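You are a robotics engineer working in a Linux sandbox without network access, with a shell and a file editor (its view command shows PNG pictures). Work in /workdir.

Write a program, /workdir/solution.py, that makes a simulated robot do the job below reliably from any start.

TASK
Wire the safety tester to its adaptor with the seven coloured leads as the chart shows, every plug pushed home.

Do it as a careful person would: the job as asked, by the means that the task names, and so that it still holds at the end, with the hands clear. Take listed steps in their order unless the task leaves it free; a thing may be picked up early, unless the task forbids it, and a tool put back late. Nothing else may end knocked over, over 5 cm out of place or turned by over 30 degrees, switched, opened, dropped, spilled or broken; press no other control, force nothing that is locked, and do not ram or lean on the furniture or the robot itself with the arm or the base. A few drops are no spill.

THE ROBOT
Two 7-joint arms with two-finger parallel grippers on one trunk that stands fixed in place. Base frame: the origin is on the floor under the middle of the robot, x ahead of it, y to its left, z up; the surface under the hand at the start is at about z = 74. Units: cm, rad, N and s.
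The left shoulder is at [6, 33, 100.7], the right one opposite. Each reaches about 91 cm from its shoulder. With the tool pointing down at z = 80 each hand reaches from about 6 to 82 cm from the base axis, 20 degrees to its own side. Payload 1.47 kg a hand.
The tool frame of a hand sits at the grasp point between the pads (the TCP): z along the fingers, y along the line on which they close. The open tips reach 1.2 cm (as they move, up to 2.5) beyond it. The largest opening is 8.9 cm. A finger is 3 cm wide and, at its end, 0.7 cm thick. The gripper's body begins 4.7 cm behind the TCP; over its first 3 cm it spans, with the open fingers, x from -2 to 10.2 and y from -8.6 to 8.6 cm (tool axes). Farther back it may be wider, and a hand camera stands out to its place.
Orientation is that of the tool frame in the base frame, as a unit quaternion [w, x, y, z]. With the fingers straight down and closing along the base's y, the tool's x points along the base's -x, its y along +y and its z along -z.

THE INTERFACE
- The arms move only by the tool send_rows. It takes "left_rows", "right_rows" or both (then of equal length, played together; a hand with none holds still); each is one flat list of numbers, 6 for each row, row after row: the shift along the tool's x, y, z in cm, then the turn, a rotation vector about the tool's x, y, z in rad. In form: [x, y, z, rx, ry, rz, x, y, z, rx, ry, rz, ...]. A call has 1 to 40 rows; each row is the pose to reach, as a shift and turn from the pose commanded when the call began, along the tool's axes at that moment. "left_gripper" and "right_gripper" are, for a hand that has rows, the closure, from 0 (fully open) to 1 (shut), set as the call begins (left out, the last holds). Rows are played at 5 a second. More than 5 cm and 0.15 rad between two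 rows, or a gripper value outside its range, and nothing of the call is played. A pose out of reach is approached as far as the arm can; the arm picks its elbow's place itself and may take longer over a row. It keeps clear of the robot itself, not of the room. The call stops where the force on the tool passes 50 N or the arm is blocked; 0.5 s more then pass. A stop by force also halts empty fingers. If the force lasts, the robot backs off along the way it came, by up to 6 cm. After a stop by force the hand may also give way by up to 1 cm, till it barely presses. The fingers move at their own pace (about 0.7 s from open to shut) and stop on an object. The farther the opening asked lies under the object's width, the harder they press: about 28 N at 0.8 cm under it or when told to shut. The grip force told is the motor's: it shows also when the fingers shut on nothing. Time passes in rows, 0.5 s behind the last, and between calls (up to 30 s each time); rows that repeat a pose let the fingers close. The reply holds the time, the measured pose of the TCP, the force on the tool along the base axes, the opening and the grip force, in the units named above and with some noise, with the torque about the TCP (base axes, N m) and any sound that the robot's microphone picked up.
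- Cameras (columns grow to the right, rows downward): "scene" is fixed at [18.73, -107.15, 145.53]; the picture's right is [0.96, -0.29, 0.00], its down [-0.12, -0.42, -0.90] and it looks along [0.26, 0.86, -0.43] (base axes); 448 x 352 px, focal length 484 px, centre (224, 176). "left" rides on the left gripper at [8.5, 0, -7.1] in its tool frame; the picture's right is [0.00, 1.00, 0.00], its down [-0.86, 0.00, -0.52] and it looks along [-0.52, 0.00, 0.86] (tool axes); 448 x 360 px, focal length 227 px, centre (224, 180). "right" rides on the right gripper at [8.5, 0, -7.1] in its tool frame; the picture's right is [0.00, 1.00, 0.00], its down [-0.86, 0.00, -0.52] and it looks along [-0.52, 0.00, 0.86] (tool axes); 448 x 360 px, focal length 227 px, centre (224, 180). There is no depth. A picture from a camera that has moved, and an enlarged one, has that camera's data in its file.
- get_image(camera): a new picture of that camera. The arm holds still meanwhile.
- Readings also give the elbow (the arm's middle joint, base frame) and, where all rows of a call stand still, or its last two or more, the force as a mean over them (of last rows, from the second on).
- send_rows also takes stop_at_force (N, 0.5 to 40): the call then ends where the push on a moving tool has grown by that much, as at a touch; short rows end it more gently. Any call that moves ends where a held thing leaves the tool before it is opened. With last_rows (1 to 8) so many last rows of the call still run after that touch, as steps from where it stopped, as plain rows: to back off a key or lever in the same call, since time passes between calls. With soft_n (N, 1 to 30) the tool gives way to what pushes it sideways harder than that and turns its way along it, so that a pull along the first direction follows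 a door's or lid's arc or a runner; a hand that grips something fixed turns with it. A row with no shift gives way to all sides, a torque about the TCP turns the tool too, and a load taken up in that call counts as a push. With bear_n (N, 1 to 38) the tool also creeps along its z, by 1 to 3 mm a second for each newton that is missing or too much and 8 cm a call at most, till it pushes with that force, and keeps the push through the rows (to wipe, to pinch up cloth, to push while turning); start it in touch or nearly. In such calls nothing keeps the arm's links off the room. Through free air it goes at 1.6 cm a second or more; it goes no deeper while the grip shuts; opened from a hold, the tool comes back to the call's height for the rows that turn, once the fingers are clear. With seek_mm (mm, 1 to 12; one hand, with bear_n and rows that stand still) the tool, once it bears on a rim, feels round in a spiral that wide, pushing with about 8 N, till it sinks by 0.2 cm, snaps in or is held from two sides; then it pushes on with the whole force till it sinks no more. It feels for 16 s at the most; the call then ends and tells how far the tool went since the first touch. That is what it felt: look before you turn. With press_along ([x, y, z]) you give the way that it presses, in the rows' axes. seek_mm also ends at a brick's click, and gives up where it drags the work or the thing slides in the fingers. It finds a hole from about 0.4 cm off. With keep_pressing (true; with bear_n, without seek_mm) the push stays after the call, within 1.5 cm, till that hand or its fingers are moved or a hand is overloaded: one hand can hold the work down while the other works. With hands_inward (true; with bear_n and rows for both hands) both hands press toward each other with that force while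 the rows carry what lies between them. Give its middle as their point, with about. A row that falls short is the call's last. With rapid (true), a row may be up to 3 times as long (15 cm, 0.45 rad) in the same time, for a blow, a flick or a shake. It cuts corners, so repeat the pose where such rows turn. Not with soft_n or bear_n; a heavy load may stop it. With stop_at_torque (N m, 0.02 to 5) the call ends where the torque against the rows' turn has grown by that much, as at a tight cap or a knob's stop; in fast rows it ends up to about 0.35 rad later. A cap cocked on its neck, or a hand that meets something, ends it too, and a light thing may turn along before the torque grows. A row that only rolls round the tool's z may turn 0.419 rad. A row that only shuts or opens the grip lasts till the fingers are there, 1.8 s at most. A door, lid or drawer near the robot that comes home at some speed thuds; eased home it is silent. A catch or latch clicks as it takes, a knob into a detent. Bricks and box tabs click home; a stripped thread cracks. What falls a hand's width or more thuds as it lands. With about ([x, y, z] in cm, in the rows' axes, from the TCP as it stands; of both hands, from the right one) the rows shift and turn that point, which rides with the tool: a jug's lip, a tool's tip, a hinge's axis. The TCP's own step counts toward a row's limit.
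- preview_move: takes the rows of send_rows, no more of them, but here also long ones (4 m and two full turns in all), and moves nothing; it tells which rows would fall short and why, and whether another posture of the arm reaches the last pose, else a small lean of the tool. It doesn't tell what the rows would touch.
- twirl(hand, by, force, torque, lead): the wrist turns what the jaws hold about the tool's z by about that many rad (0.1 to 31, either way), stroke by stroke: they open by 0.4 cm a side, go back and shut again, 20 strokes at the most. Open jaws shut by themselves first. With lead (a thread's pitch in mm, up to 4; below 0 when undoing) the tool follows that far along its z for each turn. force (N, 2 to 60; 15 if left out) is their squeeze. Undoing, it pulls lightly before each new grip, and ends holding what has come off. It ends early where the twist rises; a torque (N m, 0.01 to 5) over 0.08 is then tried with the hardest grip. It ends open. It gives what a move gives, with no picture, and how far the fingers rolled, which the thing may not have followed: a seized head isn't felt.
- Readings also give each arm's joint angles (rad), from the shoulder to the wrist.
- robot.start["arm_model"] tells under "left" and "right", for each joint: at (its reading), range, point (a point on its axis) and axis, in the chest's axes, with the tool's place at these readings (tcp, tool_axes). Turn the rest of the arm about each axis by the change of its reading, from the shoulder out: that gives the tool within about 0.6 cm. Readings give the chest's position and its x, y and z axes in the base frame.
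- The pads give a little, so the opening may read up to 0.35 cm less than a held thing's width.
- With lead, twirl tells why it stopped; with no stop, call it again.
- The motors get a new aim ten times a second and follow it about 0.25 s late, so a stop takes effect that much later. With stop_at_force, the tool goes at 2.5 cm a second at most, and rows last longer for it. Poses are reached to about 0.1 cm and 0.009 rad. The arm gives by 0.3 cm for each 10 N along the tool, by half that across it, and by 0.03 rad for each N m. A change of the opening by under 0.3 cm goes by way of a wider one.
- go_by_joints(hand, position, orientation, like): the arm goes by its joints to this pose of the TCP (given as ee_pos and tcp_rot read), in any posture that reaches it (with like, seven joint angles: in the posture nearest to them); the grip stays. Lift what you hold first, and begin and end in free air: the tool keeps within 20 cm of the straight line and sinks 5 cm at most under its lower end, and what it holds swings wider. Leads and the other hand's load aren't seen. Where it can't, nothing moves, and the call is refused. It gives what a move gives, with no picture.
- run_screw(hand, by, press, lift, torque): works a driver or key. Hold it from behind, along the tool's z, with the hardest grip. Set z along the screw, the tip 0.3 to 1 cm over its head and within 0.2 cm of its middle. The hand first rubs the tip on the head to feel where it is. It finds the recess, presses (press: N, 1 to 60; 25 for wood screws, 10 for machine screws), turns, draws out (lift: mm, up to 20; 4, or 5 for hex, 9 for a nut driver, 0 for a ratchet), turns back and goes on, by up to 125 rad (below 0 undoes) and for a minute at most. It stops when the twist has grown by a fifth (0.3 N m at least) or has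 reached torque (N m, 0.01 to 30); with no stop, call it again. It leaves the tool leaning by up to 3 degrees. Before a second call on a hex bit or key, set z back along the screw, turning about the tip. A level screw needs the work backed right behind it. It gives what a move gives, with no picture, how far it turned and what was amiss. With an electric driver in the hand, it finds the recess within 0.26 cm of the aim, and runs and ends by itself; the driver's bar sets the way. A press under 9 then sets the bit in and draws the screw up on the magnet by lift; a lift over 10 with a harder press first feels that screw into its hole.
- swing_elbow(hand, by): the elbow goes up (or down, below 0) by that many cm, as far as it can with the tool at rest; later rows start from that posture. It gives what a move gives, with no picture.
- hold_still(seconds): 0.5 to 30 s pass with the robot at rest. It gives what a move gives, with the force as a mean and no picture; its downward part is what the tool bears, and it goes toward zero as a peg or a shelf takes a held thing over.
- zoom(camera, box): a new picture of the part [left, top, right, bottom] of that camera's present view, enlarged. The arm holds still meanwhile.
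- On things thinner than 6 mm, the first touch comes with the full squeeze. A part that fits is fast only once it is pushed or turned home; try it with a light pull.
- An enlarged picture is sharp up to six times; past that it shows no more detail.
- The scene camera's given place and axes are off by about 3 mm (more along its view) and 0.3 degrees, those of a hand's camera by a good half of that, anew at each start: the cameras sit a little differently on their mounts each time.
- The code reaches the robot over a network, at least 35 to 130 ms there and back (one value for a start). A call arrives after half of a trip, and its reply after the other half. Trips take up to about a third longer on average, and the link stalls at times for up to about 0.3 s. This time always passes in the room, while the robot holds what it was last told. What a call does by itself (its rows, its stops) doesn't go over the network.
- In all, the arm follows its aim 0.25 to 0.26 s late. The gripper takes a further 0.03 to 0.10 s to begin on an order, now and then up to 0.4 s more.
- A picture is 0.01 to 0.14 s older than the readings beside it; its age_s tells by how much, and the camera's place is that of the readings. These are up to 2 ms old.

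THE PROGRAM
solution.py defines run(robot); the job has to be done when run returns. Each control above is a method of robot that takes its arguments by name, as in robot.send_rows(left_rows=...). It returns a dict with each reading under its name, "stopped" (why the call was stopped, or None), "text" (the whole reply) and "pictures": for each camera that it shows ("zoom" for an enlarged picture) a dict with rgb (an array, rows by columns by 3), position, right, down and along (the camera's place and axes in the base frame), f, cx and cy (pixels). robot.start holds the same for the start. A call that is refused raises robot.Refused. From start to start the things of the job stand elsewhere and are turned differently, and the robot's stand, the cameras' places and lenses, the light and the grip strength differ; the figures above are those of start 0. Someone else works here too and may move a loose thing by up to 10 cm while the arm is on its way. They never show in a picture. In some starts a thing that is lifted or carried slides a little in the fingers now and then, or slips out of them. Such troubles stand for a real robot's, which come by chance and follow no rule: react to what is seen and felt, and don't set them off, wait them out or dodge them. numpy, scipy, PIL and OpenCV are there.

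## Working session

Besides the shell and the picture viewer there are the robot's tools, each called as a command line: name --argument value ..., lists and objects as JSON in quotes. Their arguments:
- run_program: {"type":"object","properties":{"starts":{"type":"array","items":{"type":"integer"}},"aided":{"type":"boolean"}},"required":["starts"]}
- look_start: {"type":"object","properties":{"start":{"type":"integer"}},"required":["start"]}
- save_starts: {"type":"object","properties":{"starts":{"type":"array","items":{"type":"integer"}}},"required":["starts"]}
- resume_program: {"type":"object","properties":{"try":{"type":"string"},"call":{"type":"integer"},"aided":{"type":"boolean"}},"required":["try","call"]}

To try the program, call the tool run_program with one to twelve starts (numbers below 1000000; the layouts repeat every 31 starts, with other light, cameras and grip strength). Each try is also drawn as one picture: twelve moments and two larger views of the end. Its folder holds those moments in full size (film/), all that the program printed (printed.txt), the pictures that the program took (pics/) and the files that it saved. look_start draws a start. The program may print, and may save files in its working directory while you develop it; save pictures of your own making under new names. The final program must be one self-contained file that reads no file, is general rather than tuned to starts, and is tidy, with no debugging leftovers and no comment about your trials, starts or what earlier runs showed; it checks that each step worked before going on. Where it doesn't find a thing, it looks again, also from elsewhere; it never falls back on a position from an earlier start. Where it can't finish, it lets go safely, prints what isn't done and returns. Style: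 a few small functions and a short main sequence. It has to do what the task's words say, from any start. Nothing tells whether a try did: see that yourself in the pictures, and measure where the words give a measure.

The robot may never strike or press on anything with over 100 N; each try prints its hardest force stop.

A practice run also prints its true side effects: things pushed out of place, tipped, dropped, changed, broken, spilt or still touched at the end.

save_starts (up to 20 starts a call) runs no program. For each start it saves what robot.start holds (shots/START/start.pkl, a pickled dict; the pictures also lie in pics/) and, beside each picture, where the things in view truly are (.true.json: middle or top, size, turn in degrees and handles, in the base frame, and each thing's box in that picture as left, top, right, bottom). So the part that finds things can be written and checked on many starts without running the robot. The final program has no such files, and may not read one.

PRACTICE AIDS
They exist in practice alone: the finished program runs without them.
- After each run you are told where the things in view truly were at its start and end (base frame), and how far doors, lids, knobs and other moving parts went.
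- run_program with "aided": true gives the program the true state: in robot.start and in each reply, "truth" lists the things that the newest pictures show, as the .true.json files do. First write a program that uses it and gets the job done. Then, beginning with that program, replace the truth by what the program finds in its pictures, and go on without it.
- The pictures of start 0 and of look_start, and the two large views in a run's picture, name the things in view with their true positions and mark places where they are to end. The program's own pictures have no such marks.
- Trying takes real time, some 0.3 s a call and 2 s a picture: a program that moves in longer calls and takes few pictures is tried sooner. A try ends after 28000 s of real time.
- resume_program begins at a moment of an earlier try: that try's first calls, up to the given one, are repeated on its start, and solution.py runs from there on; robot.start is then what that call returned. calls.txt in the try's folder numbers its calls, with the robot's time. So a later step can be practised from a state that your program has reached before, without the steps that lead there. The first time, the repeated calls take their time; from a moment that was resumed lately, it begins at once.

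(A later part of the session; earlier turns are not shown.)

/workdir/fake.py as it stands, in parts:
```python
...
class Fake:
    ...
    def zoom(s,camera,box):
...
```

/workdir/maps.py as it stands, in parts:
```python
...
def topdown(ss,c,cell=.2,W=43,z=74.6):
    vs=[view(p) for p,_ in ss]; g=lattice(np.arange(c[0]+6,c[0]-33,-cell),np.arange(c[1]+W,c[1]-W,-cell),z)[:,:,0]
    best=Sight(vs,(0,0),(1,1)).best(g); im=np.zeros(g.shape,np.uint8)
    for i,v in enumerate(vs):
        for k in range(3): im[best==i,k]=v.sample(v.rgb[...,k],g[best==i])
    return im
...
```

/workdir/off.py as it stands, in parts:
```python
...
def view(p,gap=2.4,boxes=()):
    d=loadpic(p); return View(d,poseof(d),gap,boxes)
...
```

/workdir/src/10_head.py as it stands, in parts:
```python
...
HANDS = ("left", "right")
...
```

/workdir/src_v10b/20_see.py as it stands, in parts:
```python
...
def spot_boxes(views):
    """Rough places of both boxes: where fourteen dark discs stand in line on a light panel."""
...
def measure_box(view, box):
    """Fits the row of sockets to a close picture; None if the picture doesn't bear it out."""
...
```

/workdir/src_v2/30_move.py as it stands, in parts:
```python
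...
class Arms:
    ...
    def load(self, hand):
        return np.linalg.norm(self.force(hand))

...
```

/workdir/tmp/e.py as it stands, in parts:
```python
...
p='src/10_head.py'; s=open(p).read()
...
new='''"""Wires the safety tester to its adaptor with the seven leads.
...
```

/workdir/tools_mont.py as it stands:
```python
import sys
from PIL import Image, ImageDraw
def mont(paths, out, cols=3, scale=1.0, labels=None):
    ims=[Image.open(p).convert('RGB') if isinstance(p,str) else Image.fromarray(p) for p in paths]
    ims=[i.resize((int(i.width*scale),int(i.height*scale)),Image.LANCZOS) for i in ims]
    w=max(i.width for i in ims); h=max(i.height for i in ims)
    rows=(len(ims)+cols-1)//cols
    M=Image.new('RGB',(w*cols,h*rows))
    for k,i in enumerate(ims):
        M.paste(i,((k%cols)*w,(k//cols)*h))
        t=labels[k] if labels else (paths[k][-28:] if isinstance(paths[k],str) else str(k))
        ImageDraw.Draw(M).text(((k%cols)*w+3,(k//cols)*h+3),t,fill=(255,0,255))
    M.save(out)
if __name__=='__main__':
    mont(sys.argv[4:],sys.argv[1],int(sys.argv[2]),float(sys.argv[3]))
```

run_program --starts '[155,156,157,158,159,160,161,162,163,164,165,166]'

```text
start 155: the program ran to its end; ended at 1005 s after 627 calls; force stops 0; side effects: none; picture: runs/038_start155/film.png
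truly, at the start (base frame, cm): brown test lead middle [41.2, 4.0, 74.2]; brown test plug middle [54.1, 8.4, 74.6], turned -82.0 degrees; brown test plug middle [54.8, 3.3, 74.6], turned -82.0 degrees; blue test lead middle [59.7, -20.0, 74.2]; blue test plug middle [71.6, -26.5, 74.6], turned -130.0 degrees; blue test plug middle [68.3, -30.5, 74.6], turned -130.0 degrees; green test lead middle [43.6, 29.0, 74.2]; green test plug middle [57.1, 30.9, 74.6], turned -93.0 degrees; green test plug middle [56.8, 25.7, 74.6], turned -93.0 degrees; red test lead middle [45.6, -15.2, 74.4]; red test plug middle [58.8, -11.8, 74.6], turned -79.0 degrees; red test plug middle [59.0, -16.8, 74.6], turned -90.0 degrees; black test lead middle [45.3, 42.9, 74.2]; black test plug middle [58.8, 44.3, 74.6], turned -95.0 degrees; black test plug middle [58.4, 39.1, 74.6], turned -95.0 degrees; yellow test lead middle [42.8, -9.2, 74.3]
truly, at the end (base frame, cm): brown test lead middle [52.8, 10.7, 75.9]; brown test plug middle [63.6, 25.4, 78.5], turned -90.0 degrees; brown test plug middle [63.6, -4.2, 78.5], turned -90.0 degrees; blue test lead middle [51.7, 10.6, 76.8]; blue test plug middle [63.6, 22.6, 78.5], turned -83.0 degrees; blue test plug middle [63.6, 1.4, 78.5], turned -85.0 degrees; green test lead middle [52.7, 5.0, 76.2]; green test plug middle [63.6, 19.8, 78.5], turned -90.0 degrees; green test plug middle [63.6, -9.8, 78.5], turned -89.0 degrees; red test lead middle [53.1, 6.0, 77.3]; red test plug middle [63.6, 17.0, 78.5], turned 127.0 degrees; red test plug middle [63.6, -1.4, 78.5], turned -89.0 degrees; black test lead middle [52.7, -0.6, 76.2]; black test plug middle [63.6, 14.2, 78.5], turned -90.0 degrees; black test plug middle [63.6, -15.4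, 78.5], turned -90.0 degrees; yellow test lead middle [53.3, 6.3, 76.6]
All fourteen plugs are home.

start 156: the program ran to its end; ended at 3766 s after 2058 calls; force stops 1, the hardest at 50 N; side effects: none; picture: runs/038_start156/film.png
truly, at the start (base frame, cm): brown test lead middle [46.5, -4.0, 74.2]; brown test plug middle [60.1, -4.6, 74.6], turned -104.0 degrees; brown test plug middle [58.9, -9.7, 74.6], turned -104.0 degrees; blue test lead middle [48.8, -38.0, 74.2]; blue test plug middle [62.4, -39.1, 74.6], turned -106.0 degrees; blue test plug middle [60.9, -44.1, 74.6], turned -106.0 degrees; green test lead middle [53.2, 21.7, 74.4]; green test plug middle [63.9, 30.3, 74.6], turned -63.0 degrees; green test plug middle [66.2, 25.6, 74.6], turned -62.0 degrees; red test lead middle [36.4, -23.4, 74.2]; red test plug middle [50.0, -22.8, 74.6], turned -96.0 degrees; red test plug middle [49.2, -28.1, 74.6], turned -98.0 degrees; black test lead middle [47.3, 20.2, 74.3]; black test plug middle [60.7, 19.9, 74.6], turned -97.0 degrees; black test plug middle [59.9, 14.8, 74.6], turned -100.0 degrees; yellow test lead middle [36.3, -19.4, 74.4]
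truly, at the end (base frame, cm): brown test lead middle [52.9, 0.9, 75.8]; brown test plug middle [63.6, 15.4, 78.5], turned -90.0 degrees; brown test plug middle [63.6, -14.2, 78.5], turned -89.0 degrees; blue test lead middle [51.4, 0.9, 76.5]; blue test plug middle [63.6, 12.6, 78.5], turned -90.0 degrees; blue test plug middle [63.6, -8.6, 78.5], turned -90.0 degrees; green test lead middle [55.7, -5.0, 77.9]; green test plug middle [63.6, -19.8, 78.5], turned -89.0 degrees; green test plug middle [63.6, 9.8, 78.5], turned -67.0 degrees; red test lead middle [51.9, -2.5, 75.6]; red test plug middle [63.6, 7.0, 78.5], turned -90.0 degrees; red test plug middle [63.6, -11.4, 78.5], turned -89.0 degrees; black test lead middle [54.9, -11.5, 78.3]; black test plug middle [63.6, 4.2, 78.5], turned 91.0 degrees; black test plug middle [63.6, -25.4, 78.5], turned 2.0 degrees; yellow test lead middle [51.2, -7.8, 75.6]
All fourteen plugs are home.

start 157: the program ran to its end; ended at 1018 s after 568 calls; force stops 0; side effects: none; picture: runs/038_start157/film.png
truly, at the start (base frame, cm): brown test lead middle [39.0, -8.3, 74.3]; brown test plug middle [52.0, -6.7, 74.6], turned -102.0 degrees; brown test plug middle [52.6, -13.3, 74.6], turned -98.0 degrees; blue test lead middle [43.0, -41.5, 74.2]; blue test plug middle [56.3, -44.2, 74.6], turned -111.0 degrees; blue test plug middle [54.3, -49.0, 74.6], turned -113.0 degrees; green test lead middle [54.1, 15.3, 74.3]; green test plug middle [64.1, 24.4, 74.6], turned -59.0 degrees; green test plug middle [66.8, 20.0, 74.6], turned -58.0 degrees; red test lead middle [45.9, -37.2, 74.4]; red test plug middle [55.9, -28.0, 74.6], turned -58.0 degrees; red test plug middle [58.7, -32.4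, 74.6], turned -60.0 degrees; black test lead middle [45.1, 14.7, 74.3]; black test plug middle [58.5, 17.1, 74.6], turned -88.0 degrees; black test plug middle [58.5, 12.0, 74.6], turned -91.0 degrees; yellow test lead middle [45.8, -11.6, 74.2]
truly, at the end (base frame, cm): brown test lead middle [52.8, -4.4, 75.9]; brown test plug middle [63.6, 10.4, 78.5], turned -90.0 degrees; brown test plug middle [63.6, -19.2, 78.5], turned -90.0 degrees; blue test lead middle [51.4, -4.6, 76.5]; blue test plug middle [63.6, 7.6, 78.5], turned -90.0 degrees; blue test plug middle [63.6, -13.6, 78.5], turned -90.0 degrees; green test lead middle [54.9, -10.6, 77.8]; green test plug middle [63.6, -24.8, 78.5], turned 90.0 degrees; green test plug middle [63.6, 4.8, 78.5], turned 91.0 degrees; red test lead middle [51.0, -7.4, 75.9]; red test plug middle [63.6, 2.0, 78.5], turned -90.0 degrees; red test plug middle [63.6, -16.4, 78.5], turned -90.0 degrees; black test lead middle [55.0, -15.5, 76.7]; black test plug middle [63.6, -0.8, 78.5], turned -90.0 degrees; black test plug middle [63.6, -30.4, 78.5], turned -32.0 degrees; yellow test lead middle [52.7, -12.6, 75.9]
All fourteen plugs are home.

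start 158: the program ran to its end; ended at 1295 s after 797 calls; force stops 0; side effects: none; picture: runs/038_start158/film.png
truly, at the start (base frame, cm): brown test lead middle [44.0, 4.6, 74.3]; brown test plug middle [57.1, 8.5, 74.6], turned -86.0 degrees; brown test plug middle [57.5, 3.3, 74.6], turned -86.0 degrees; blue test lead middle [54.8, -34.9, 74.2]; blue test plug middle [67.7, -30.6, 74.6], turned -83.0 degrees; blue test plug middle [68.3, -35.7, 74.6], turned -83.0 degrees; green test lead middle [49.1, 30.0, 74.2]; green test plug middle [62.4, 31.6, 74.6], turned -95.0 degrees; green test plug middle [62.4, 26.4, 74.6], turned -94.0 degrees; red test lead middle [39.1, -16.9, 74.2]; red test plug middle [51.7, -11.9, 74.6], turned -79.0 degrees; red test plug middle [52.7, -17.0, 74.6], turned -79.0 degrees; black test lead middle [49.4, 40.9, 74.2]; black test plug middle [62.7, 43.8, 74.6], turned -89.0 degrees; black test plug middle [62.8, 38.6, 74.6], turned -89.0 degrees; yellow test lead middle [47.9, 2.7, 74.4]
truly, at the end (base frame, cm): brown test lead middle [58.9, 9.4, 75.8]; brown test plug middle [68.6, 25.4, 78.5], turned -90.0 degrees; brown test plug middle [68.6, -4.2, 78.4], turned -90.0 degrees; blue test lead middle [56.3, 11.5, 76.2]; blue test plug middle [68.6, 22.5, 78.5], turned -89.0 degrees; blue test plug middle [68.6, 1.4, 78.5], turned -90.0 degrees; green test lead middle [57.8, 5.1, 76.2]; green test plug middle [68.6, 19.7, 78.5], turned -89.0 degrees; green test plug middle [68.6, -9.8, 78.5], turned -90.0 degrees; red test lead middle [56.1, 8.1, 75.7]; red test plug middle [68.6, 17.0, 78.5], turned -90.0 degrees; red test plug middle [68.6, -1.4, 78.4], turned -91.0 degrees; black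 test lead middle [57.6, -0.5, 76.4]; black test plug middle [68.6, 14.1, 78.5], turned -89.0 degrees; black test plug middle [68.6, -15.4, 78.5], turned -89.0 degrees; yellow test lead middle [62.5, 6.8, 75.9]
All fourteen plugs are home.

start 159: the program ran to its end; ended at 1013 s after 627 calls; force stops 0; side effects: none; picture: runs/038_start159/film.png
truly, at the start (base frame, cm): brown test lead middle [51.6, -0.3, 74.8]; brown test plug middle [64.8, -3.0, 74.6], turned -116.0 degrees; brown test plug middle [62.5, -7.7, 74.6], turned -116.0 degrees; blue test lead middle [57.2, -31.5, 74.2]; blue test plug middle [69.8, -36.6, 74.6], turned -123.0 degrees; blue test plug middle [66.9, -41.0, 74.6], turned -123.0 degrees; green test lead middle [50.5, 14.5, 74.2]; green test plug middle [63.0, 19.8, 74.6], turned -78.0 degrees; green test plug middle [64.1, 14.7, 74.6], turned -78.0 degrees; red test lead middle [42.0, -22.1, 74.2]; red test plug middle [54.6, -16.8, 74.6], turned -78.0 degrees; red test plug middle [55.7, -21.9, 74.6], turned -78.0 degrees; black test lead middle [48.7, 25.6, 74.2]; black test plug middle [61.0, 31.3, 74.6], turned -76.0 degrees; black test plug middle [62.3, 26.3, 74.6], turned -76.0 degrees; yellow test lead middle [42.2, -6.9, 74.2]
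truly, at the end (base frame, cm): brown test lead middle [57.7, 0.4, 76.3]; brown test plug middle [68.6, 15.4, 78.5], turned -90.0 degrees; brown test plug middle [68.6, -14.2, 78.5], turned -89.0 degrees; blue test lead middle [56.3, 1.2, 76.4]; blue test plug middle [68.6, 12.6, 78.5], turned -161.0 degrees; blue test plug middle [68.6, -8.6, 78.5], turned -91.0 degrees; green test lead middle [57.6, -5.0, 76.4]; green test plug middle [68.6, 9.7, 78.5], turned -89.0 degrees; green test plug middle [68.6, -19.8, 78.5], turned -89.0 degrees; red test lead middle [55.9, -2.6, 76.3]; red test plug middle [68.6, 7.0, 78.5], turned -90.0 degrees; red test plug middle [68.6, -11.4, 78.5], turned -90.0 degrees; black test lead middle [57.6, -10.5, 76.5]; black test plug middle [68.6, 4.2, 78.5], turned -90.0 degrees; black test plug middle [68.6, -25.4, 78.5], turned -90.0 degrees; yellow test lead middle [58.1, -7.7, 75.8]
All fourteen plugs are home.

start 160: the program ran to its end; ended at 925 s after 560 calls; force stops 0; side effects: none; picture: runs/038_start160/film.png
truly, at the start (base frame, cm): brown test lead middle [45.9, -5.9, 74.2]; brown test plug middle [59.3, -3.7, 74.6], turned -92.0 degrees; brown test plug middle [59.2, -8.9, 74.6], turned -92.0 degrees; blue test lead middle [51.9, -50.4, 74.2]; blue test plug middle [61.6, -40.8, 74.6], turned -56.0 degrees; blue test plug middle [64.5, -45.2, 74.6], turned -56.0 degrees; green test lead middle [44.4, 17.7, 74.2]; green test plug middle [58.0, 17.7, 74.6], turned -101.0 degrees; green test plug middle [57.1, 12.6, 74.6], turned -101.0 degrees; red test lead middle [39.1, -29.9, 74.2]; red test plug middle [50.0, -21.8, 74.6], turned -64.0 degrees; red test plug middle [52.2,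 -26.5, 74.6], turned -64.0 degrees; black test lead middle [56.7, 25.9, 74.2]; black test plug middle [67.7, 33.9, 74.6], turned -65.0 degrees; black test plug middle [69.9, 29.2, 74.6], turned -65.0 degrees; yellow test lead middle [45.8, -16.8, 74.2]
truly, at the end (base frame, cm): brown test lead middle [52.7, 0.7, 76.0]; brown test plug middle [63.6, 15.4, 78.5], turned -90.0 degrees; brown test plug middle [63.6, -14.2, 78.5], turned -90.0 degrees; blue test lead middle [51.2, 1.7, 76.3]; blue test plug middle [63.6, 12.6, 78.5], turned -90.0 degrees; blue test plug middle [63.6, -8.6, 78.5], turned -90.0 degrees; green test lead middle [52.6, -4.9, 76.5]; green test plug middle [63.6, 9.8, 78.5], turned -90.0 degrees; green test plug middle [63.6, -19.8, 78.5], turned -90.0 degrees; red test lead middle [51.0, -2.0, 75.9]; red test plug middle [63.6, 7.0, 78.5], turned -89.0 degrees; red test plug middle [63.6, -11.4, 78.5], turned -90.0 degrees; black test lead middle [52.8, -10.1, 76.6]; black test plug middle [63.6, 4.2, 78.5], turned -90.0 degrees; black test plug middle [63.6, -25.4, 78.5], turned 88.0 degrees; yellow test lead middle [51.2, -6.8, 75.8]
All fourteen plugs are home.

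start 161: the program ran to its end; ended at 985 s after 602 calls; force stops 0; side effects: none; picture: runs/038_start161/film.png
truly, at the start (base frame, cm): brown test lead middle [44.9, -14.3, 74.2]; brown test plug middle [56.9, -7.6, 74.6], turned -56.0 degrees; brown test plug middle [57.9, -12.7, 74.6], turned -71.0 degrees; blue test lead middle [54.4, -42.5, 74.3]; blue test plug middle [67.4, -46.7, 74.6], turned -119.0 degrees; blue test plug middle [64.8, -51.3, 74.6], turned -119.0 degrees; green test lead middle [39.1, 6.9, 74.2]; green test plug middle [51.6, 12.3, 74.6], turned -77.0 degrees; green test plug middle [52.8, 7.2, 74.6], turned -78.0 degrees; red test lead middle [44.7, -37.4, 74.2]; red test plug middle [57.6, -33.1, 74.6], turned -83.0 degrees; red test plug middle [58.3, -38.3, 74.6], turned -83.0 degrees; black test lead middle [51.5, 18.3, 74.2]; black test plug middle [61.7, 27.3, 74.6], turned -60.0 degrees; black test plug middle [64.3, 22.8, 74.6], turned -60.0 degrees; yellow test lead middle [45.5, -24.1, 74.2]
truly, at the end (base frame, cm): brown test lead middle [52.8, -4.3, 76.0]; brown test plug middle [63.6, 10.4, 78.5], turned -89.0 degrees; brown test plug middle [63.6, -19.2, 78.5], turned -89.0 degrees; blue test lead middle [54.3, -2.9, 77.8]; blue test plug middle [63.6, 7.5, 78.5], turned -89.0 degrees; blue test plug middle [63.6, -13.6, 78.5], turned -91.0 degrees; green test lead middle [52.7, -10.0, 76.1]; green test plug middle [63.6, 4.8, 78.5], turned -90.0 degrees; green test plug middle [63.6, -24.8, 78.5], turned -91.0 degrees; red test lead middle [52.7, -3.5, 76.3]; red test plug middle [63.6, 2.0, 78.5], turned -90.0 degrees; red test plug middle [63.6, -16.4, 78.5], turned -90.0 degrees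; black test lead middle [52.5, -15.6, 76.6]; black test plug middle [63.6, -0.9, 78.5], turned -89.0 degrees; black test plug middle [63.6, -30.4, 78.5], turned -90.0 degrees; yellow test lead middle [51.1, -12.8, 75.8]
All fourteen plugs are home.

start 162: the program ran to its end; ended at 870 s after 550 calls; force stops 0; side effects: none; picture: runs/038_start162/film.png
truly, at the start (base frame, cm): brown test lead middle [27.7, -1.9, 74.2]; brown test plug middle [39.7, 4.6, 74.6], turned -73.0 degrees; brown test plug middle [41.2, -0.4, 74.6], turned -73.0 degrees; blue test lead middle [35.7, -38.4, 74.2]; blue test plug middle [47.5, -31.5, 74.6], turned -71.0 degrees; blue test plug middle [49.2, -36.4, 74.6], turned -71.0 degrees; green test lead middle [33.1, 15.4, 74.4]; green test plug middle [46.4, 21.7, 74.6], turned -75.0 degrees; green test plug middle [45.3, 16.8, 74.6], turned -73.0 degrees; red test lead middle [32.8, -25.0, 74.2]; red test plug middle [44.2, -17.5, 74.6], turned -68.0 degrees; red test plug middle [46.1, -22.3, 74.6], turned -68.0 degrees; black test lead middle [43.2, 34.1, 74.2]; black test plug middle [55.9, 38.9, 74.6], turned -81.0 degrees; black test plug middle [56.8, 33.7, 74.6], turned -81.0 degrees; yellow test lead middle [36.3, -11.4, 74.2]
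truly, at the end (base frame, cm): brown test lead middle [42.8, 5.7, 75.9]; brown test plug middle [53.6, 20.4, 78.5], turned -90.0 degrees; brown test plug middle [53.6, -9.2, 78.5], turned -90.0 degrees; blue test lead middle [41.2, 6.9, 76.2]; blue test plug middle [53.6, 17.6, 78.5], turned -89.0 degrees; blue test plug middle [53.6, -3.6, 78.5], turned -91.0 degrees; green test lead middle [42.6, 0.2, 76.5]; green test plug middle [53.6, 14.8, 78.5], turned -90.0 degrees; green test plug middle [53.6, -14.8, 78.5], turned -91.0 degrees; red test lead middle [41.1, 2.8, 75.8]; red test plug middle [53.6, 12.0, 78.5], turned -90.0 degrees; red test plug middle [53.6, -6.4, 78.5], turned -89.0 degrees; black test lead middle [42.6, -5.4, 76.6]; black test plug middle [53.6, 9.1, 78.5], turned -89.0 degrees; black test plug middle [53.6, -20.4, 78.5], turned -89.0 degrees; yellow test lead middle [41.1, -2.5, 75.8]
All fourteen plugs are home.

start 163: the program ran to its end; ended at 1054 s after 644 calls; force stops 0; side effects: none; picture: runs/038_start163/film.png
truly, at the start (base frame, cm): brown test lead middle [40.0, -2.4, 74.3]; brown test plug middle [53.4, -0.1, 74.6], turned -92.0 degrees; brown test plug middle [53.2, -5.3, 74.6], turned -90.0 degrees; blue test lead middle [56.2, -38.0, 74.2]; blue test plug middle [69.8, -37.7, 74.6], turned -100.0 degrees; blue test plug middle [68.9, -42.9, 74.6], turned -100.0 degrees; green test lead middle [40.4, 16.6, 74.3]; green test plug middle [53.5, 19.8, 74.6], turned -77.0 degrees; green test plug middle [53.9, 14.8, 74.6], turned -86.0 degrees; red test lead middle [40.8, -33.6, 74.2]; red test plug middle [50.0, -23.5, 74.6], turned -53.0 degrees; red test plug middle [53.1, -27.7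, 74.6], turned -53.0 degrees; black test lead middle [40.6, 22.0, 74.3]; black test plug middle [51.4, 31.1, 74.6], turned -63.0 degrees; black test plug middle [52.9, 26.1, 74.6], turned -60.0 degrees; yellow test lead middle [45.6, -7.1, 74.2]
truly, at the end (base frame, cm): brown test lead middle [52.8, 0.7, 75.9]; brown test plug middle [63.6, 15.4, 78.5], turned -90.0 degrees; brown test plug middle [63.6, -14.2, 78.5], turned -91.0 degrees; blue test lead middle [51.3, 1.4, 76.5]; blue test plug middle [63.6, 12.6, 78.5], turned -90.0 degrees; blue test plug middle [63.6, -8.6, 78.5], turned -90.0 degrees; green test lead middle [56.1, -7.1, 77.2]; green test plug middle [63.6, 9.8, 78.5], turned -90.0 degrees; green test plug middle [63.6, -19.8, 78.5], turned -90.0 degrees; red test lead middle [51.0, -2.1, 76.0]; red test plug middle [63.6, 7.0, 78.5], turned -90.0 degrees; red test plug middle [63.6, -11.4, 78.5], turned -89.0 degrees; black test lead middle [55.7, -10.6, 78.1]; black test plug middle [63.6, 4.1, 78.5], turned -89.0 degrees; black test plug middle [63.6, -25.4, 78.5], turned -67.0 degrees; yellow test lead middle [51.1, -7.4, 75.7]
All fourteen plugs are home.

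start 164: the program ran to its end; ended at 912 s after 530 calls; force stops 0; side effects: none; picture: runs/038_start164/film.png
truly, at the start (base frame, cm): brown test lead middle [38.8, -12.5, 74.2]; brown test plug middle [50.7, -5.8, 74.6], turned -72.0 degrees; brown test plug middle [52.3, -10.8, 74.6], turned -72.0 degrees; blue test lead middle [36.4, -44.2, 74.2]; blue test plug middle [49.4, -40.2, 74.6], turned -84.0 degrees; blue test plug middle [49.9, -45.4, 74.6], turned -84.0 degrees; green test lead middle [56.4, 18.1, 74.3]; green test plug middle [67.7, 23.8, 74.6], turned -120.0 degrees; green test plug middle [65.1, 19.3, 74.6], turned -120.0 degrees; red test lead middle [43.5, -29.8, 74.2]; red test plug middle [57.2, -29.5, 74.6], turned -98.0 degrees; red test plug middle [56.0, -34.5, 74.6], turned -95.0 degrees; black test lead middle [43.9, 28.5, 74.2]; black test plug middle [57.4, 30.5, 74.6], turned -93.0 degrees; black test plug middle [57.1, 25.3, 74.6], turned -93.0 degrees; yellow test lead middle [37.9, -26.6, 74.4]
truly, at the end (base frame, cm): brown test lead middle [52.8, -4.3, 75.8]; brown test plug middle [63.6, 10.4, 78.5], turned -89.0 degrees; brown test plug middle [63.6, -19.2, 78.5], turned -90.0 degrees; blue test lead middle [51.2, -3.2, 76.4]; blue test plug middle [63.6, 7.6, 78.5], turned -90.0 degrees; blue test plug middle [63.6, -13.6, 78.5], turned -90.0 degrees; green test lead middle [54.7, -11.7, 77.0]; green test plug middle [63.6, 4.8, 78.5], turned -90.0 degrees; green test plug middle [63.6, -24.8, 78.5], turned -90.0 degrees; red test lead middle [51.1, -7.3, 75.8]; red test plug middle [63.6, 2.0, 78.5], turned -90.0 degrees; red test plug middle [63.6, -16.4, 78.5], turned -89.0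 degrees; black test lead middle [52.6, -15.5, 76.5]; black test plug middle [63.6, -0.8, 78.5], turned -90.0 degrees; black test plug middle [63.6, -30.4, 78.5], turned -89.0 degrees; yellow test lead middle [51.1, -12.3, 75.7]
All fourteen plugs are home.

start 165: the program ran to its end; ended at 1053 s after 621 calls; force stops 0; side effects: none; picture: runs/038_start165/film.png
truly, at the start (base frame, cm): brown test lead middle [41.1, 8.0, 74.3]; brown test plug middle [54.6, 7.5, 74.6], turned -101.0 degrees; brown test plug middle [53.6, 2.4, 74.6], turned -105.0 degrees; blue test lead middle [51.7, -31.8, 74.2]; blue test plug middle [64.9, -28.3, 74.6], turned -86.0 degrees; blue test plug middle [65.2, -33.5, 74.6], turned -86.0 degrees; green test lead middle [46.3, 21.3, 74.2]; green test plug middle [58.1, 28.3, 74.6], turned -71.0 degrees; green test plug middle [59.7, 23.3, 74.6], turned -73.0 degrees; red test lead middle [47.8, -17.5, 74.2]; red test plug middle [61.3, -19.3, 74.6], turned -109.0 degrees; red test plug middle [59.7, -24.2, 74.6], turned -109.0 degrees; black test lead middle [40.7, 39.2, 74.2]; black test plug middle [54.3, 39.3, 74.6], turned -100.0 degrees; black test plug middle [53.4, 34.2, 74.6], turned -100.0 degrees; yellow test lead middle [42.9, -6.9, 74.2]
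truly, at the end (base frame, cm): brown test lead middle [52.7, 10.6, 75.9]; brown test plug middle [63.6, 25.4, 78.5], turned -89.0 degrees; brown test plug middle [63.6, -4.2, 78.5], turned -90.0 degrees; blue test lead middle [51.3, 11.5, 76.2]; blue test plug middle [63.6, 22.6, 78.5], turned -90.0 degrees; blue test plug middle [63.6, 1.4, 78.5], turned -90.0 degrees; green test lead middle [52.5, 5.1, 76.6]; green test plug middle [63.6, 19.8, 78.5], turned -90.0 degrees; green test plug middle [63.6, -9.8, 78.5], turned -90.0 degrees; red test lead middle [51.0, 7.4, 75.9]; red test plug middle [63.6, 17.0, 78.5], turned -89.0 degrees; red test plug middle [63.6, -1.4, 78.5], turned -89.0 degrees; black test lead middle [52.5, -0.5, 76.6]; black test plug middle [63.6, 14.2, 78.5], turned -89.0 degrees; black test plug middle [63.6, -15.4, 78.5], turned -91.0 degrees; yellow test lead middle [51.1, 2.5, 75.9]
All fourteen plugs are home.

start 166: the program ran to its end; ended at 1036 s after 616 calls; force stops 0; side effects: none; picture: runs/038_start166/film.png
truly, at the start (base frame, cm): brown test lead middle [45.6, 0.6, 74.4]; brown test plug middle [58.9, 2.9, 74.6], turned -90.0 degrees; brown test plug middle [58.9, -2.1, 74.6], turned -96.0 degrees; blue test lead middle [44.4, -25.4, 74.2]; blue test plug middle [57.2, -30.1, 74.6], turned -122.0 degrees; blue test plug middle [54.4, -34.6, 74.6], turned -122.0 degrees; green test lead middle [37.8, 20.7, 74.3]; green test plug middle [51.2, 22.9, 74.6], turned -92.0 degrees; green test plug middle [51.1, 17.7, 74.6], turned -92.0 degrees; red test lead middle [35.1, -13.9, 74.2]; red test plug middle [48.5, -11.9, 74.6], turned -93.0 degrees; red test plug middle [48.3, -17.1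, 74.6], turned -93.0 degrees; black test lead middle [56.7, 31.1, 74.2]; black test plug middle [68.7, 35.2, 74.6], turned -68.0 degrees; black test plug middle [70.7, 30.3, 74.6], turned -68.0 degrees; yellow test lead middle [47.1, -5.8, 74.2]
truly, at the end (base frame, cm): brown test lead middle [52.7, 5.8, 76.0]; brown test plug middle [63.6, 20.4, 78.5], turned -90.0 degrees; brown test plug middle [63.6, -9.2, 78.5], turned -90.0 degrees; blue test lead middle [51.3, 6.9, 76.1]; blue test plug middle [63.6, 17.6, 78.5], turned -90.0 degrees; blue test plug middle [63.6, -3.6, 78.5], turned -90.0 degrees; green test lead middle [52.6, 0.1, 76.3]; green test plug middle [63.6, 14.8, 78.5], turned -89.0 degrees; green test plug middle [63.6, -14.8, 78.5], turned -91.0 degrees; red test lead middle [50.9, 2.5, 76.2]; red test plug middle [63.6, 12.0, 78.5], turned -90.0 degrees; red test plug middle [63.6, -6.4, 78.5], turned -90.0 degrees; black test lead middle [52.7, -4.8, 76.5]; black test plug middle [63.6, 9.2, 78.5], turned -90.0 degrees; black test plug middle [63.6, -20.4, 78.5], turned -90.0 degrees; yellow test lead middle [51.2, -2.3, 75.7]
All fourteen plugs are home.
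```

```bash
cd /workdir; tail -12 runs/038_start155/calls.txt | cut -c1-260; ls runs/038_start155 | head; ls runs/038_start156/pics | wc -l; ls runs/038_start156/pics | tail -4; cat runs/038_start156/printed.txt; grep -nE "limit|pop|thud" runs/038_start156/calls.txt | cut -c1-200 | head -20
```

```text
616 981.0 s send_rows
617 982.3 s send_rows
618 986.9 s send_rows
619 989.8 s send_rows
620 991.7 s send_rows
621 992.6 s send_rows
622 994.2 s send_rows
623 995.2 s send_rows
624 996.9 s send_rows
625 997.8 s send_rows
626 1002.5 s send_rows
627 1005.4 s send_rows
calls.txt
film
film.png
pics
printed.txt
solution.py
1304
957_zoom.json
957_zoom.png
958_zoom.json
958_zoom.png
All fourteen plugs are home.
```

```bash
cd /workdir && cat > ends.py <<'E'
"""python3 ends.py BATCH : the hand view at the end of each try, cropped round the plugs"""
import sys,glob,numpy as np
from PIL import Image, ImageDraw
ds=sorted(glob.glob('runs/%s_*'%sys.argv[1]),key=lambda d:int(d.split('start')[1]))
W,H=500,300
out=Image.new('RGB',(W*3,H*((len(ds)+2)//3)))
for k,d in enumerate(ds):
    im=Image.open(d+'/film.png').convert('RGB').crop((710,680,1210,980))
    ImageDraw.Draw(im).text((4,4),d.split('start')[1],fill=(255,255,255))
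    out.paste(im,(W*(k%3),H*(k//3)))
out.save('tmp/a.png')
E
python3 ends.py 038
```

```text
(no output)
```

View /workdir/tmp/a.png

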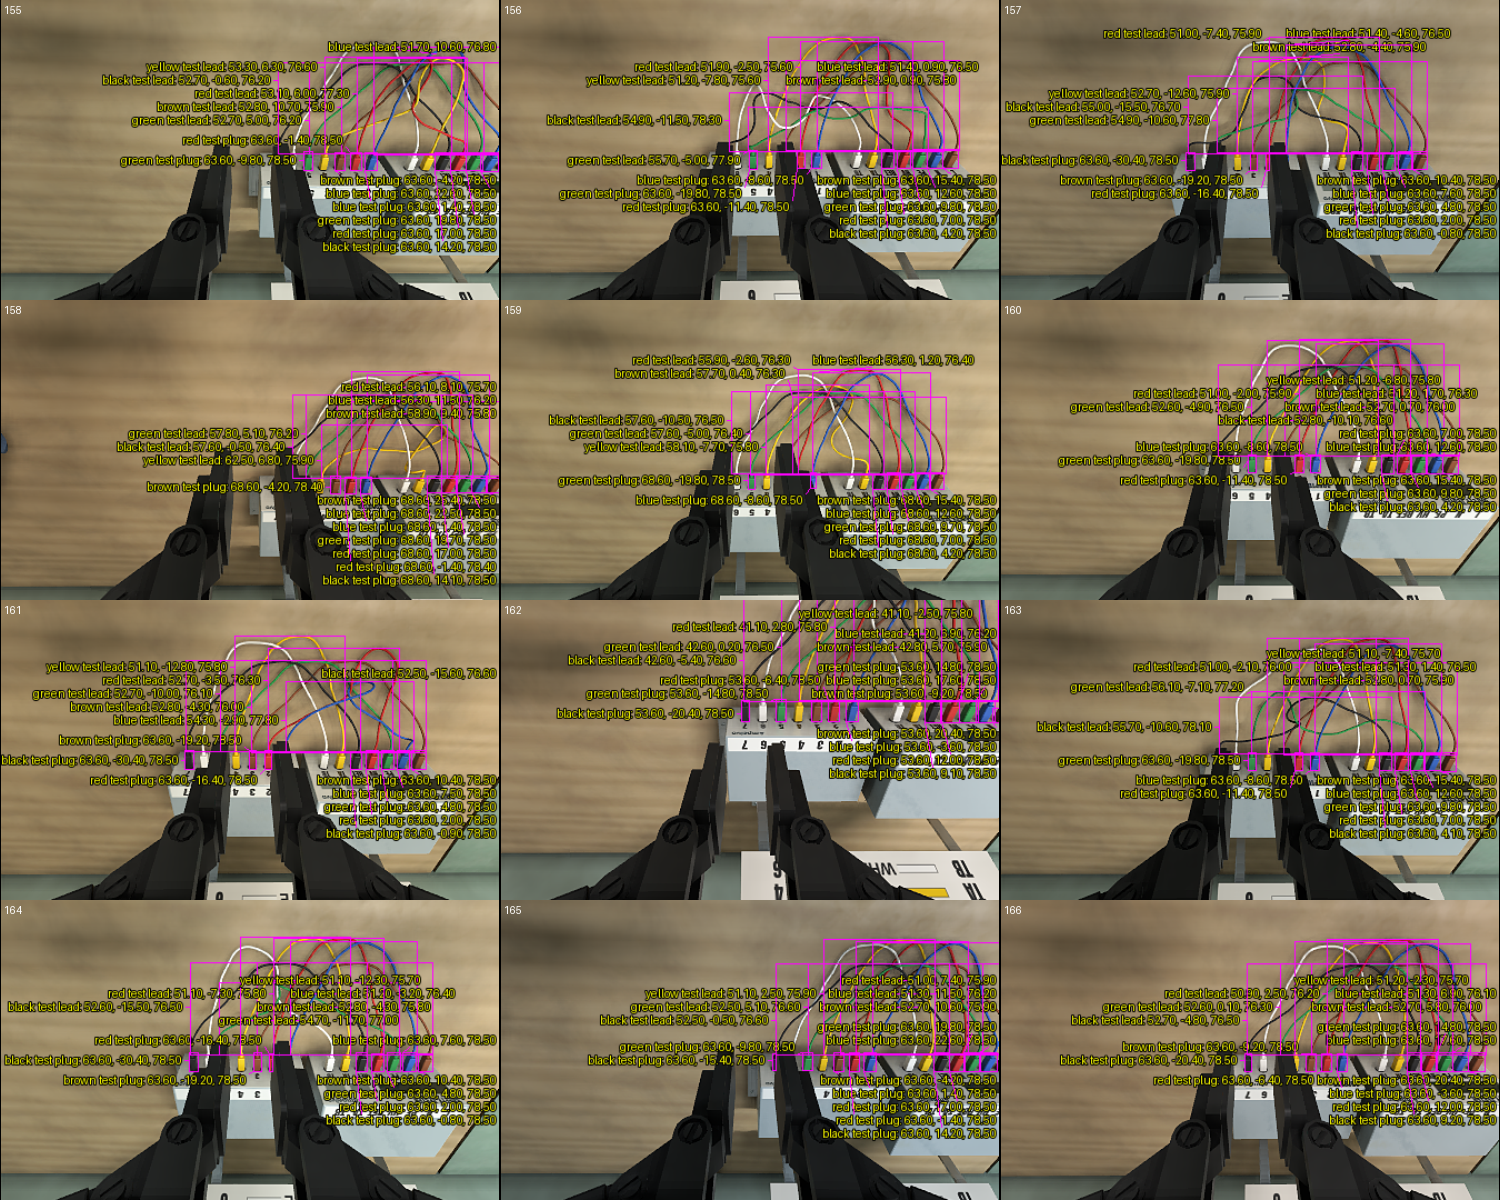

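```bash
cd /workdir && ls -d runs/*start19 runs/*start50 runs/*start81 runs/*start112 2>/dev/null; for d in runs/*start19 runs/*start50; do echo "== $d"; tail -3 $d/printed.txt | cut -c1-300; tail -4 $d/log.txt 2>/dev/null| cut -c1-330; done; ls shots/19 shots/19/pics
```

```text
runs/015_start19
runs/016_start19
runs/017_start19
runs/018_start19
runs/019_start19
runs/022_start50
== runs/015_start19
solution.py:437: RuntimeWarning: invalid value encountered in sqrt
  return 7.6 + np.sqrt(63 ** 2 - (z - 76) ** 2)
081 t107.6 r148(0.9) complete>step>fetch>take>close_on>ask send n1 {'stop_at_force': 5} r [55.46, -9.78, 76.93] y-0.41 F[-0.5, 0.4, 0.0] g2.37 j [ 0.3  1.9 -2.2] 
082 t108.3 r149(0.6) mplete>step>fetch>take>close_on>trim>ask send n1  r [55.29, -9.75, 76.85] y-0.41 F[0.4, 0.5, 0.2] g2.37 j [ 0.4  1.9 -2.2] 
083 t108.7 r150(1.2) complete>step>fetch>take>close_on>ask send n1  r [-126.2, 48.99, 165.95] y-0.00 F[2.7, -1.3, 11.6] g6.31 j [ 0.1  0.4 -0.5] ['stopped in row 1: the simulation cannot go on; the commanded pose is now the measured one']
   # close_on gap 6.31 [2.7, -1.3, 11.6]
== runs/016_start19
6.31 2.3 stopped in row 1: the simulation cannot go on; the commanded pose is now the measured one
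== runs/017_start19
still 2.36 0.1 None
1.0 111.2 0.0 0.0 stopped in row 1: the simulation cannot go on; the commanded pose is now the measured one
== runs/018_start19
brown 4.32 stopped in row 1: the simulation cannot go on; the commanded pose is now the measured one
solution.py:437: RuntimeWarning: invalid value encountered in sqrt
  return 7.6 + np.sqrt(63 ** 2 - (z - 76) ** 2)
== runs/019_start19
yellow1 6.87 stopped in row 1: the simulation cannot go on; the commanded pose is now the measured one
solution.py:437: RuntimeWarning: invalid value encountered in sqrt
  return 7.6 + np.sqrt(63 ** 2 - (z - 76) ** 2)
== runs/022_start50
084 t116.1 r129(1.6) complete>step>fetch>take>close_on>ask send n3  r [55.42, -9.44, 79.36] y-0.41 F[0.9, -0.3, 0.6] g2.38 j [ 0.6  1.9 -2.3] 
085 t117.8 r130(1.0) complete>step>fetch>take>close_on>ask send n1 {'stop_at_force': 5} r [55.31, -9.33, 76.9] y-0.41 F[0.3, 0.3, -0.3] g2.38 j [ 0.6  1.9 -2.4] 
086 t118.3 r131(1.0) complete>step>fetch>take>close_on>ask send n1  r [-151.75, 57.29, 178.52] y-0.00 F[2.7, 0.2, 7.8] g7.72 j [ 0.1  0.2 -0.2] ['stopped in row 1: the simulation cannot go on; the commanded pose is now the measured one']
   # close_on gap 7.72 [2.7, 0.2, 7.8]
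shots/19:
pics
start.pkl

shots/19/pics:
000_left.json
000_left.png
000_left.true.json
000_right.json
000_right.png
000_right.true.json
000_scene.json
000_scene.png
000_scene.true.json
```

```bash
cd /workdir && cat maps.py | head -50; cat off.py | head -50; cat runs/038_start156/pics/957_zoom.json; sed -n '20,50p' runs/038_start156/calls.txt | tr '\n' ';'
```

```text
"""python3 maps.py RUN first last | RUN a,b,c : top-down composites of each step's first survey -> tmp/a.png"""
import sys,re
from off import *
from tools_mont import mont
def surveys(d):
    sh=[(p,m) for p,m in shots(d) if 'survey' in m['why'] and '_errand' not in m['why']]
    return [sh[i:i+4] for i in range(0,len(sh)-3,4)]
def getboxes(d):
    sh=[s for s in shots(d) if 'locate_boxes' in s[1]['why']][-4:]
    if not sh: return getboxes('runs/'+open('tmp/last_boxes').read())
    b=spot_boxes([view(p) for p,_ in sh[:2]]); return {h:measure_box(view(sh[2+i][0]),b[h]) for i,h in enumerate(HANDS)}
def topdown(ss,c,cell=.2,W=43,z=74.6):
    vs=[view(p) for p,_ in ss]; g=lattice(np.arange(c[0]+6,c[0]-33,-cell),np.arange(c[1]+W,c[1]-W,-cell),z)[:,:,0]
    best=Sight(vs,(0,0),(1,1)).best(g); im=np.zeros(g.shape,np.uint8)
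    for i,v in enumerate(vs):
        for k in range(3): im[best==i,k]=v.sample(v.rgb[...,k],g[best==i])
    return im
if __name__=='__main__':
    d='runs/'+sys.argv[1]; b=getboxes(d); c=(b['left'].middle+b['right'].middle)/2; S=surveys(d)
    ks=list(range(int(sys.argv[2]),min(int(sys.argv[3]),len(S)))) if len(sys.argv)>3 else [int(k) for k in sys.argv[2].split(',')]
    cell=.2 if len(ks)>12 else .15
    mont([topdown(S[k],c,cell) for k in ks],'tmp/a.png',4 if len(ks)>12 else 3,1,['%d/%d'%(k,S[k][0][1]['n']) for k in ks]); print(len(S))
import json, glob, numpy as np, cv2, time, os
from PIL import Image
from scipy.spatial.transform import Rotation
G={'NOTE':lambda *a: print('  #',*a)}
for f in sorted(glob.glob('/workdir/src/[0-9]*.py')): exec(compile(open(f).read(),f,'exec'),G)
globals().update({k:v for k,v in G.items() if not k.startswith('__')})
np.set_printoptions(precision=2,suppress=True,linewidth=200)
def loadpic(p):
    d=json.load(open(p.replace('.png','.json'))); d['rgb']=np.array(Image.open(p).convert('RGB')); return d
def poseof(d):
    r,dn,a=[np.array(d[k]) for k in ('right','down','along')]
    x=-0.8557*dn-0.5175*a; z=-0.5175*dn+0.8557*a
    p=np.array(d['position'])-8.5*x+7.1*z
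    return np.array([*p,np.arctan2(-r[0],r[1]),np.arcsin(-x[2])])
def view(p,gap=2.4,boxes=()):
    d=loadpic(p); return View(d,poseof(d),gap,boxes)
PAL={'brown':(150,70,30),'blue':(0,0,255),'green':(0,200,0),'red':(255,0,0),'black':(0,0,0),'yellow':(255,255,0),'white':(255,255,255),'grey':(0,200,200),'wood':(130,120,110)}
def labels(v):
    im=sum(v.shares[n][...,None]*np.array(c) for n,c in PAL.items())
    im[v.open==0]=im[v.open==0]*.4+np.array([80,0,80]); return im.clip(0,255).astype(np.uint8)
def draw(v,im,p,s=1,col=(255,0,255),pitch=0):
    for part in (*COLOURED_SHAPE,PIN_SHAPE):
        uv=(v.project(p.at+part@turned(p.yaw,pitch).T)+.5)*s-.5
        cv2.polylines(im,[cv2.convexHull((uv*16).astype(np.int32))],True,col,1,cv2.LINE_AA,4)
    uv=v.project(p.at)*s; cv2.putText(im,'%s%.2f'%(p.colour[:3],p.match),(int(uv[0])+6,int(uv[1])),0,.33,(255,0,255))
def shots(d):
    """(png path, meta) for each picture the program took."""
    ps=[p for p in sorted(glob.glob(d+'/pics/*.png'),key=lambda p:int(os.path.basename(p).split('_')[0])) if not os.path.basename(p).startswith('000_')]
    ts=sorted(glob.glob(d+'/t[0-9]*.json'),key=lambda p:int(os.path.basename(p)[1:-5]))
    return [(p,dict(json.load(open(t)),n=int(os.path.basename(t)[1:-5]))) for p,t in zip(ps,ts)]
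def trueplugs(metas):
    T={}
    for m in metas:
        for e in m['truth'] or []:
            if 'test plug' in e['name']:
                y=np.deg2rad(e['yaw']+90); T[(e['name'],round(e['centre'][0]),round(e['centre'][1]))]=Plug(e['name'].split()[0],np.array(e['centre'])-.38*heading(y),y)
    return list(T.values())
{"position": [26.15, -25.99, 115.28], "right": [0.0011, 1.0, 0.002], "down": [0.7339, -0.0022, 0.6794], "along": [0.6794, 0.0008, -0.7339], "f": 452.0, "cx": 415.9, "cy": 308.3, "age_s": 0.116}20 20.5 s send_rows;21 23.9 s send_rows;22 25.2 s send_rows;23 26.2 s send_rows;24 33.2 s send_rows;25 35.4 s send_rows;26 35.5 s zoom;27 35.6 s zoom;28 35.8 s zoom;29 35.9 s zoom;30 40.1 s send_rows;31 40.2 s zoom;32 42.3 s send_rows;33 43.9 s send_rows;34 45.0 s send_rows;35 45.1 s zoom;36 47.3 s send_rows;37 50.5 s send_rows;38 51.9 s send_rows;39 52.9 s send_rows;40 59.0 s send_rows;41 61.2 s send_rows;42 61.4 s zoom;43 61.5 s zoom;44 61.6 s zoom;45 61.7 s zoom;46 65.5 s send_rows;47 65.6 s zoom;48 67.3 s send_rows;49 68.9 s send_rows;50 70.1 s send_rows;
```

```bash
cd /workdir && cat > fmaps.py <<'E'
"""python3 fmaps.py RUN first last [stride] : top-down composites for a run of the final build"""
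import sys
from maps import *
d='runs/'+sys.argv[1]
ps=[p for p in sorted(glob.glob(d+'/pics/*zoom.png'),key=lambda p:int(os.path.basename(p).split('_')[0]))]
num=lambda p:int(os.path.basename(p).split('_')[0])
cam=lambda p:json.load(open(p.replace('.png','.json')))
b=spot_boxes([view(p) for p in ps[:2]]); b={h:measure_box(view(ps[2+i]),b[h]) for i,h in enumerate(HANDS)}
c=(b['left'].middle+b['right'].middle)/2
hi=[p for p in ps[4:] if cam(p)['position'][2]>108]
S=[[(p,{'n':num(p)}) for p in hi[i:i+4]] for i in range(0,len(hi)-3,4)]
S=[s for s in S if abs(abs(cam(s[0][0])['position'][1]-c[1])-21)<1.3 ]
if __name__=='__main__':
    ks=list(range(int(sys.argv[2]),min(int(sys.argv[3]),len(S)),int((sys.argv+[1])[4])))
    cell=.2 if len(ks)>12 else .15
    mont([topdown(S[k],c,cell) for k in ks],'tmp/a.png',4 if len(ks)>12 else 3,1,['%d/%d'%(k,S[k][0][1]['n']) for k in ks]); print(len(S),[s[0][1]['n'] for s in S])
E
python3 fmaps.py 038_start156 8 100 3
```

```text
75 [11, 31, 51, 67, 87, 104, 125, 143, 164, 183, 203, 224, 243, 260, 280, 298, 317, 334, 350, 366, 383, 398, 415, 438, 455, 468, 488, 501, 525, 543, 569, 597, 612, 627, 642, 657, 835, 859, 892, 917, 924, 929, 955, 1051, 1083, 1107, 1130, 1150, 1169, 1188, 1282, 1310, 1338, 1362, 1388, 1413, 1440, 1465, 1488, 1585, 1608, 1639, 1668, 1694, 1720, 1744, 1769, 1793, 1886, 1916, 1934, 1956, 1975, 1992, 2008]
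```

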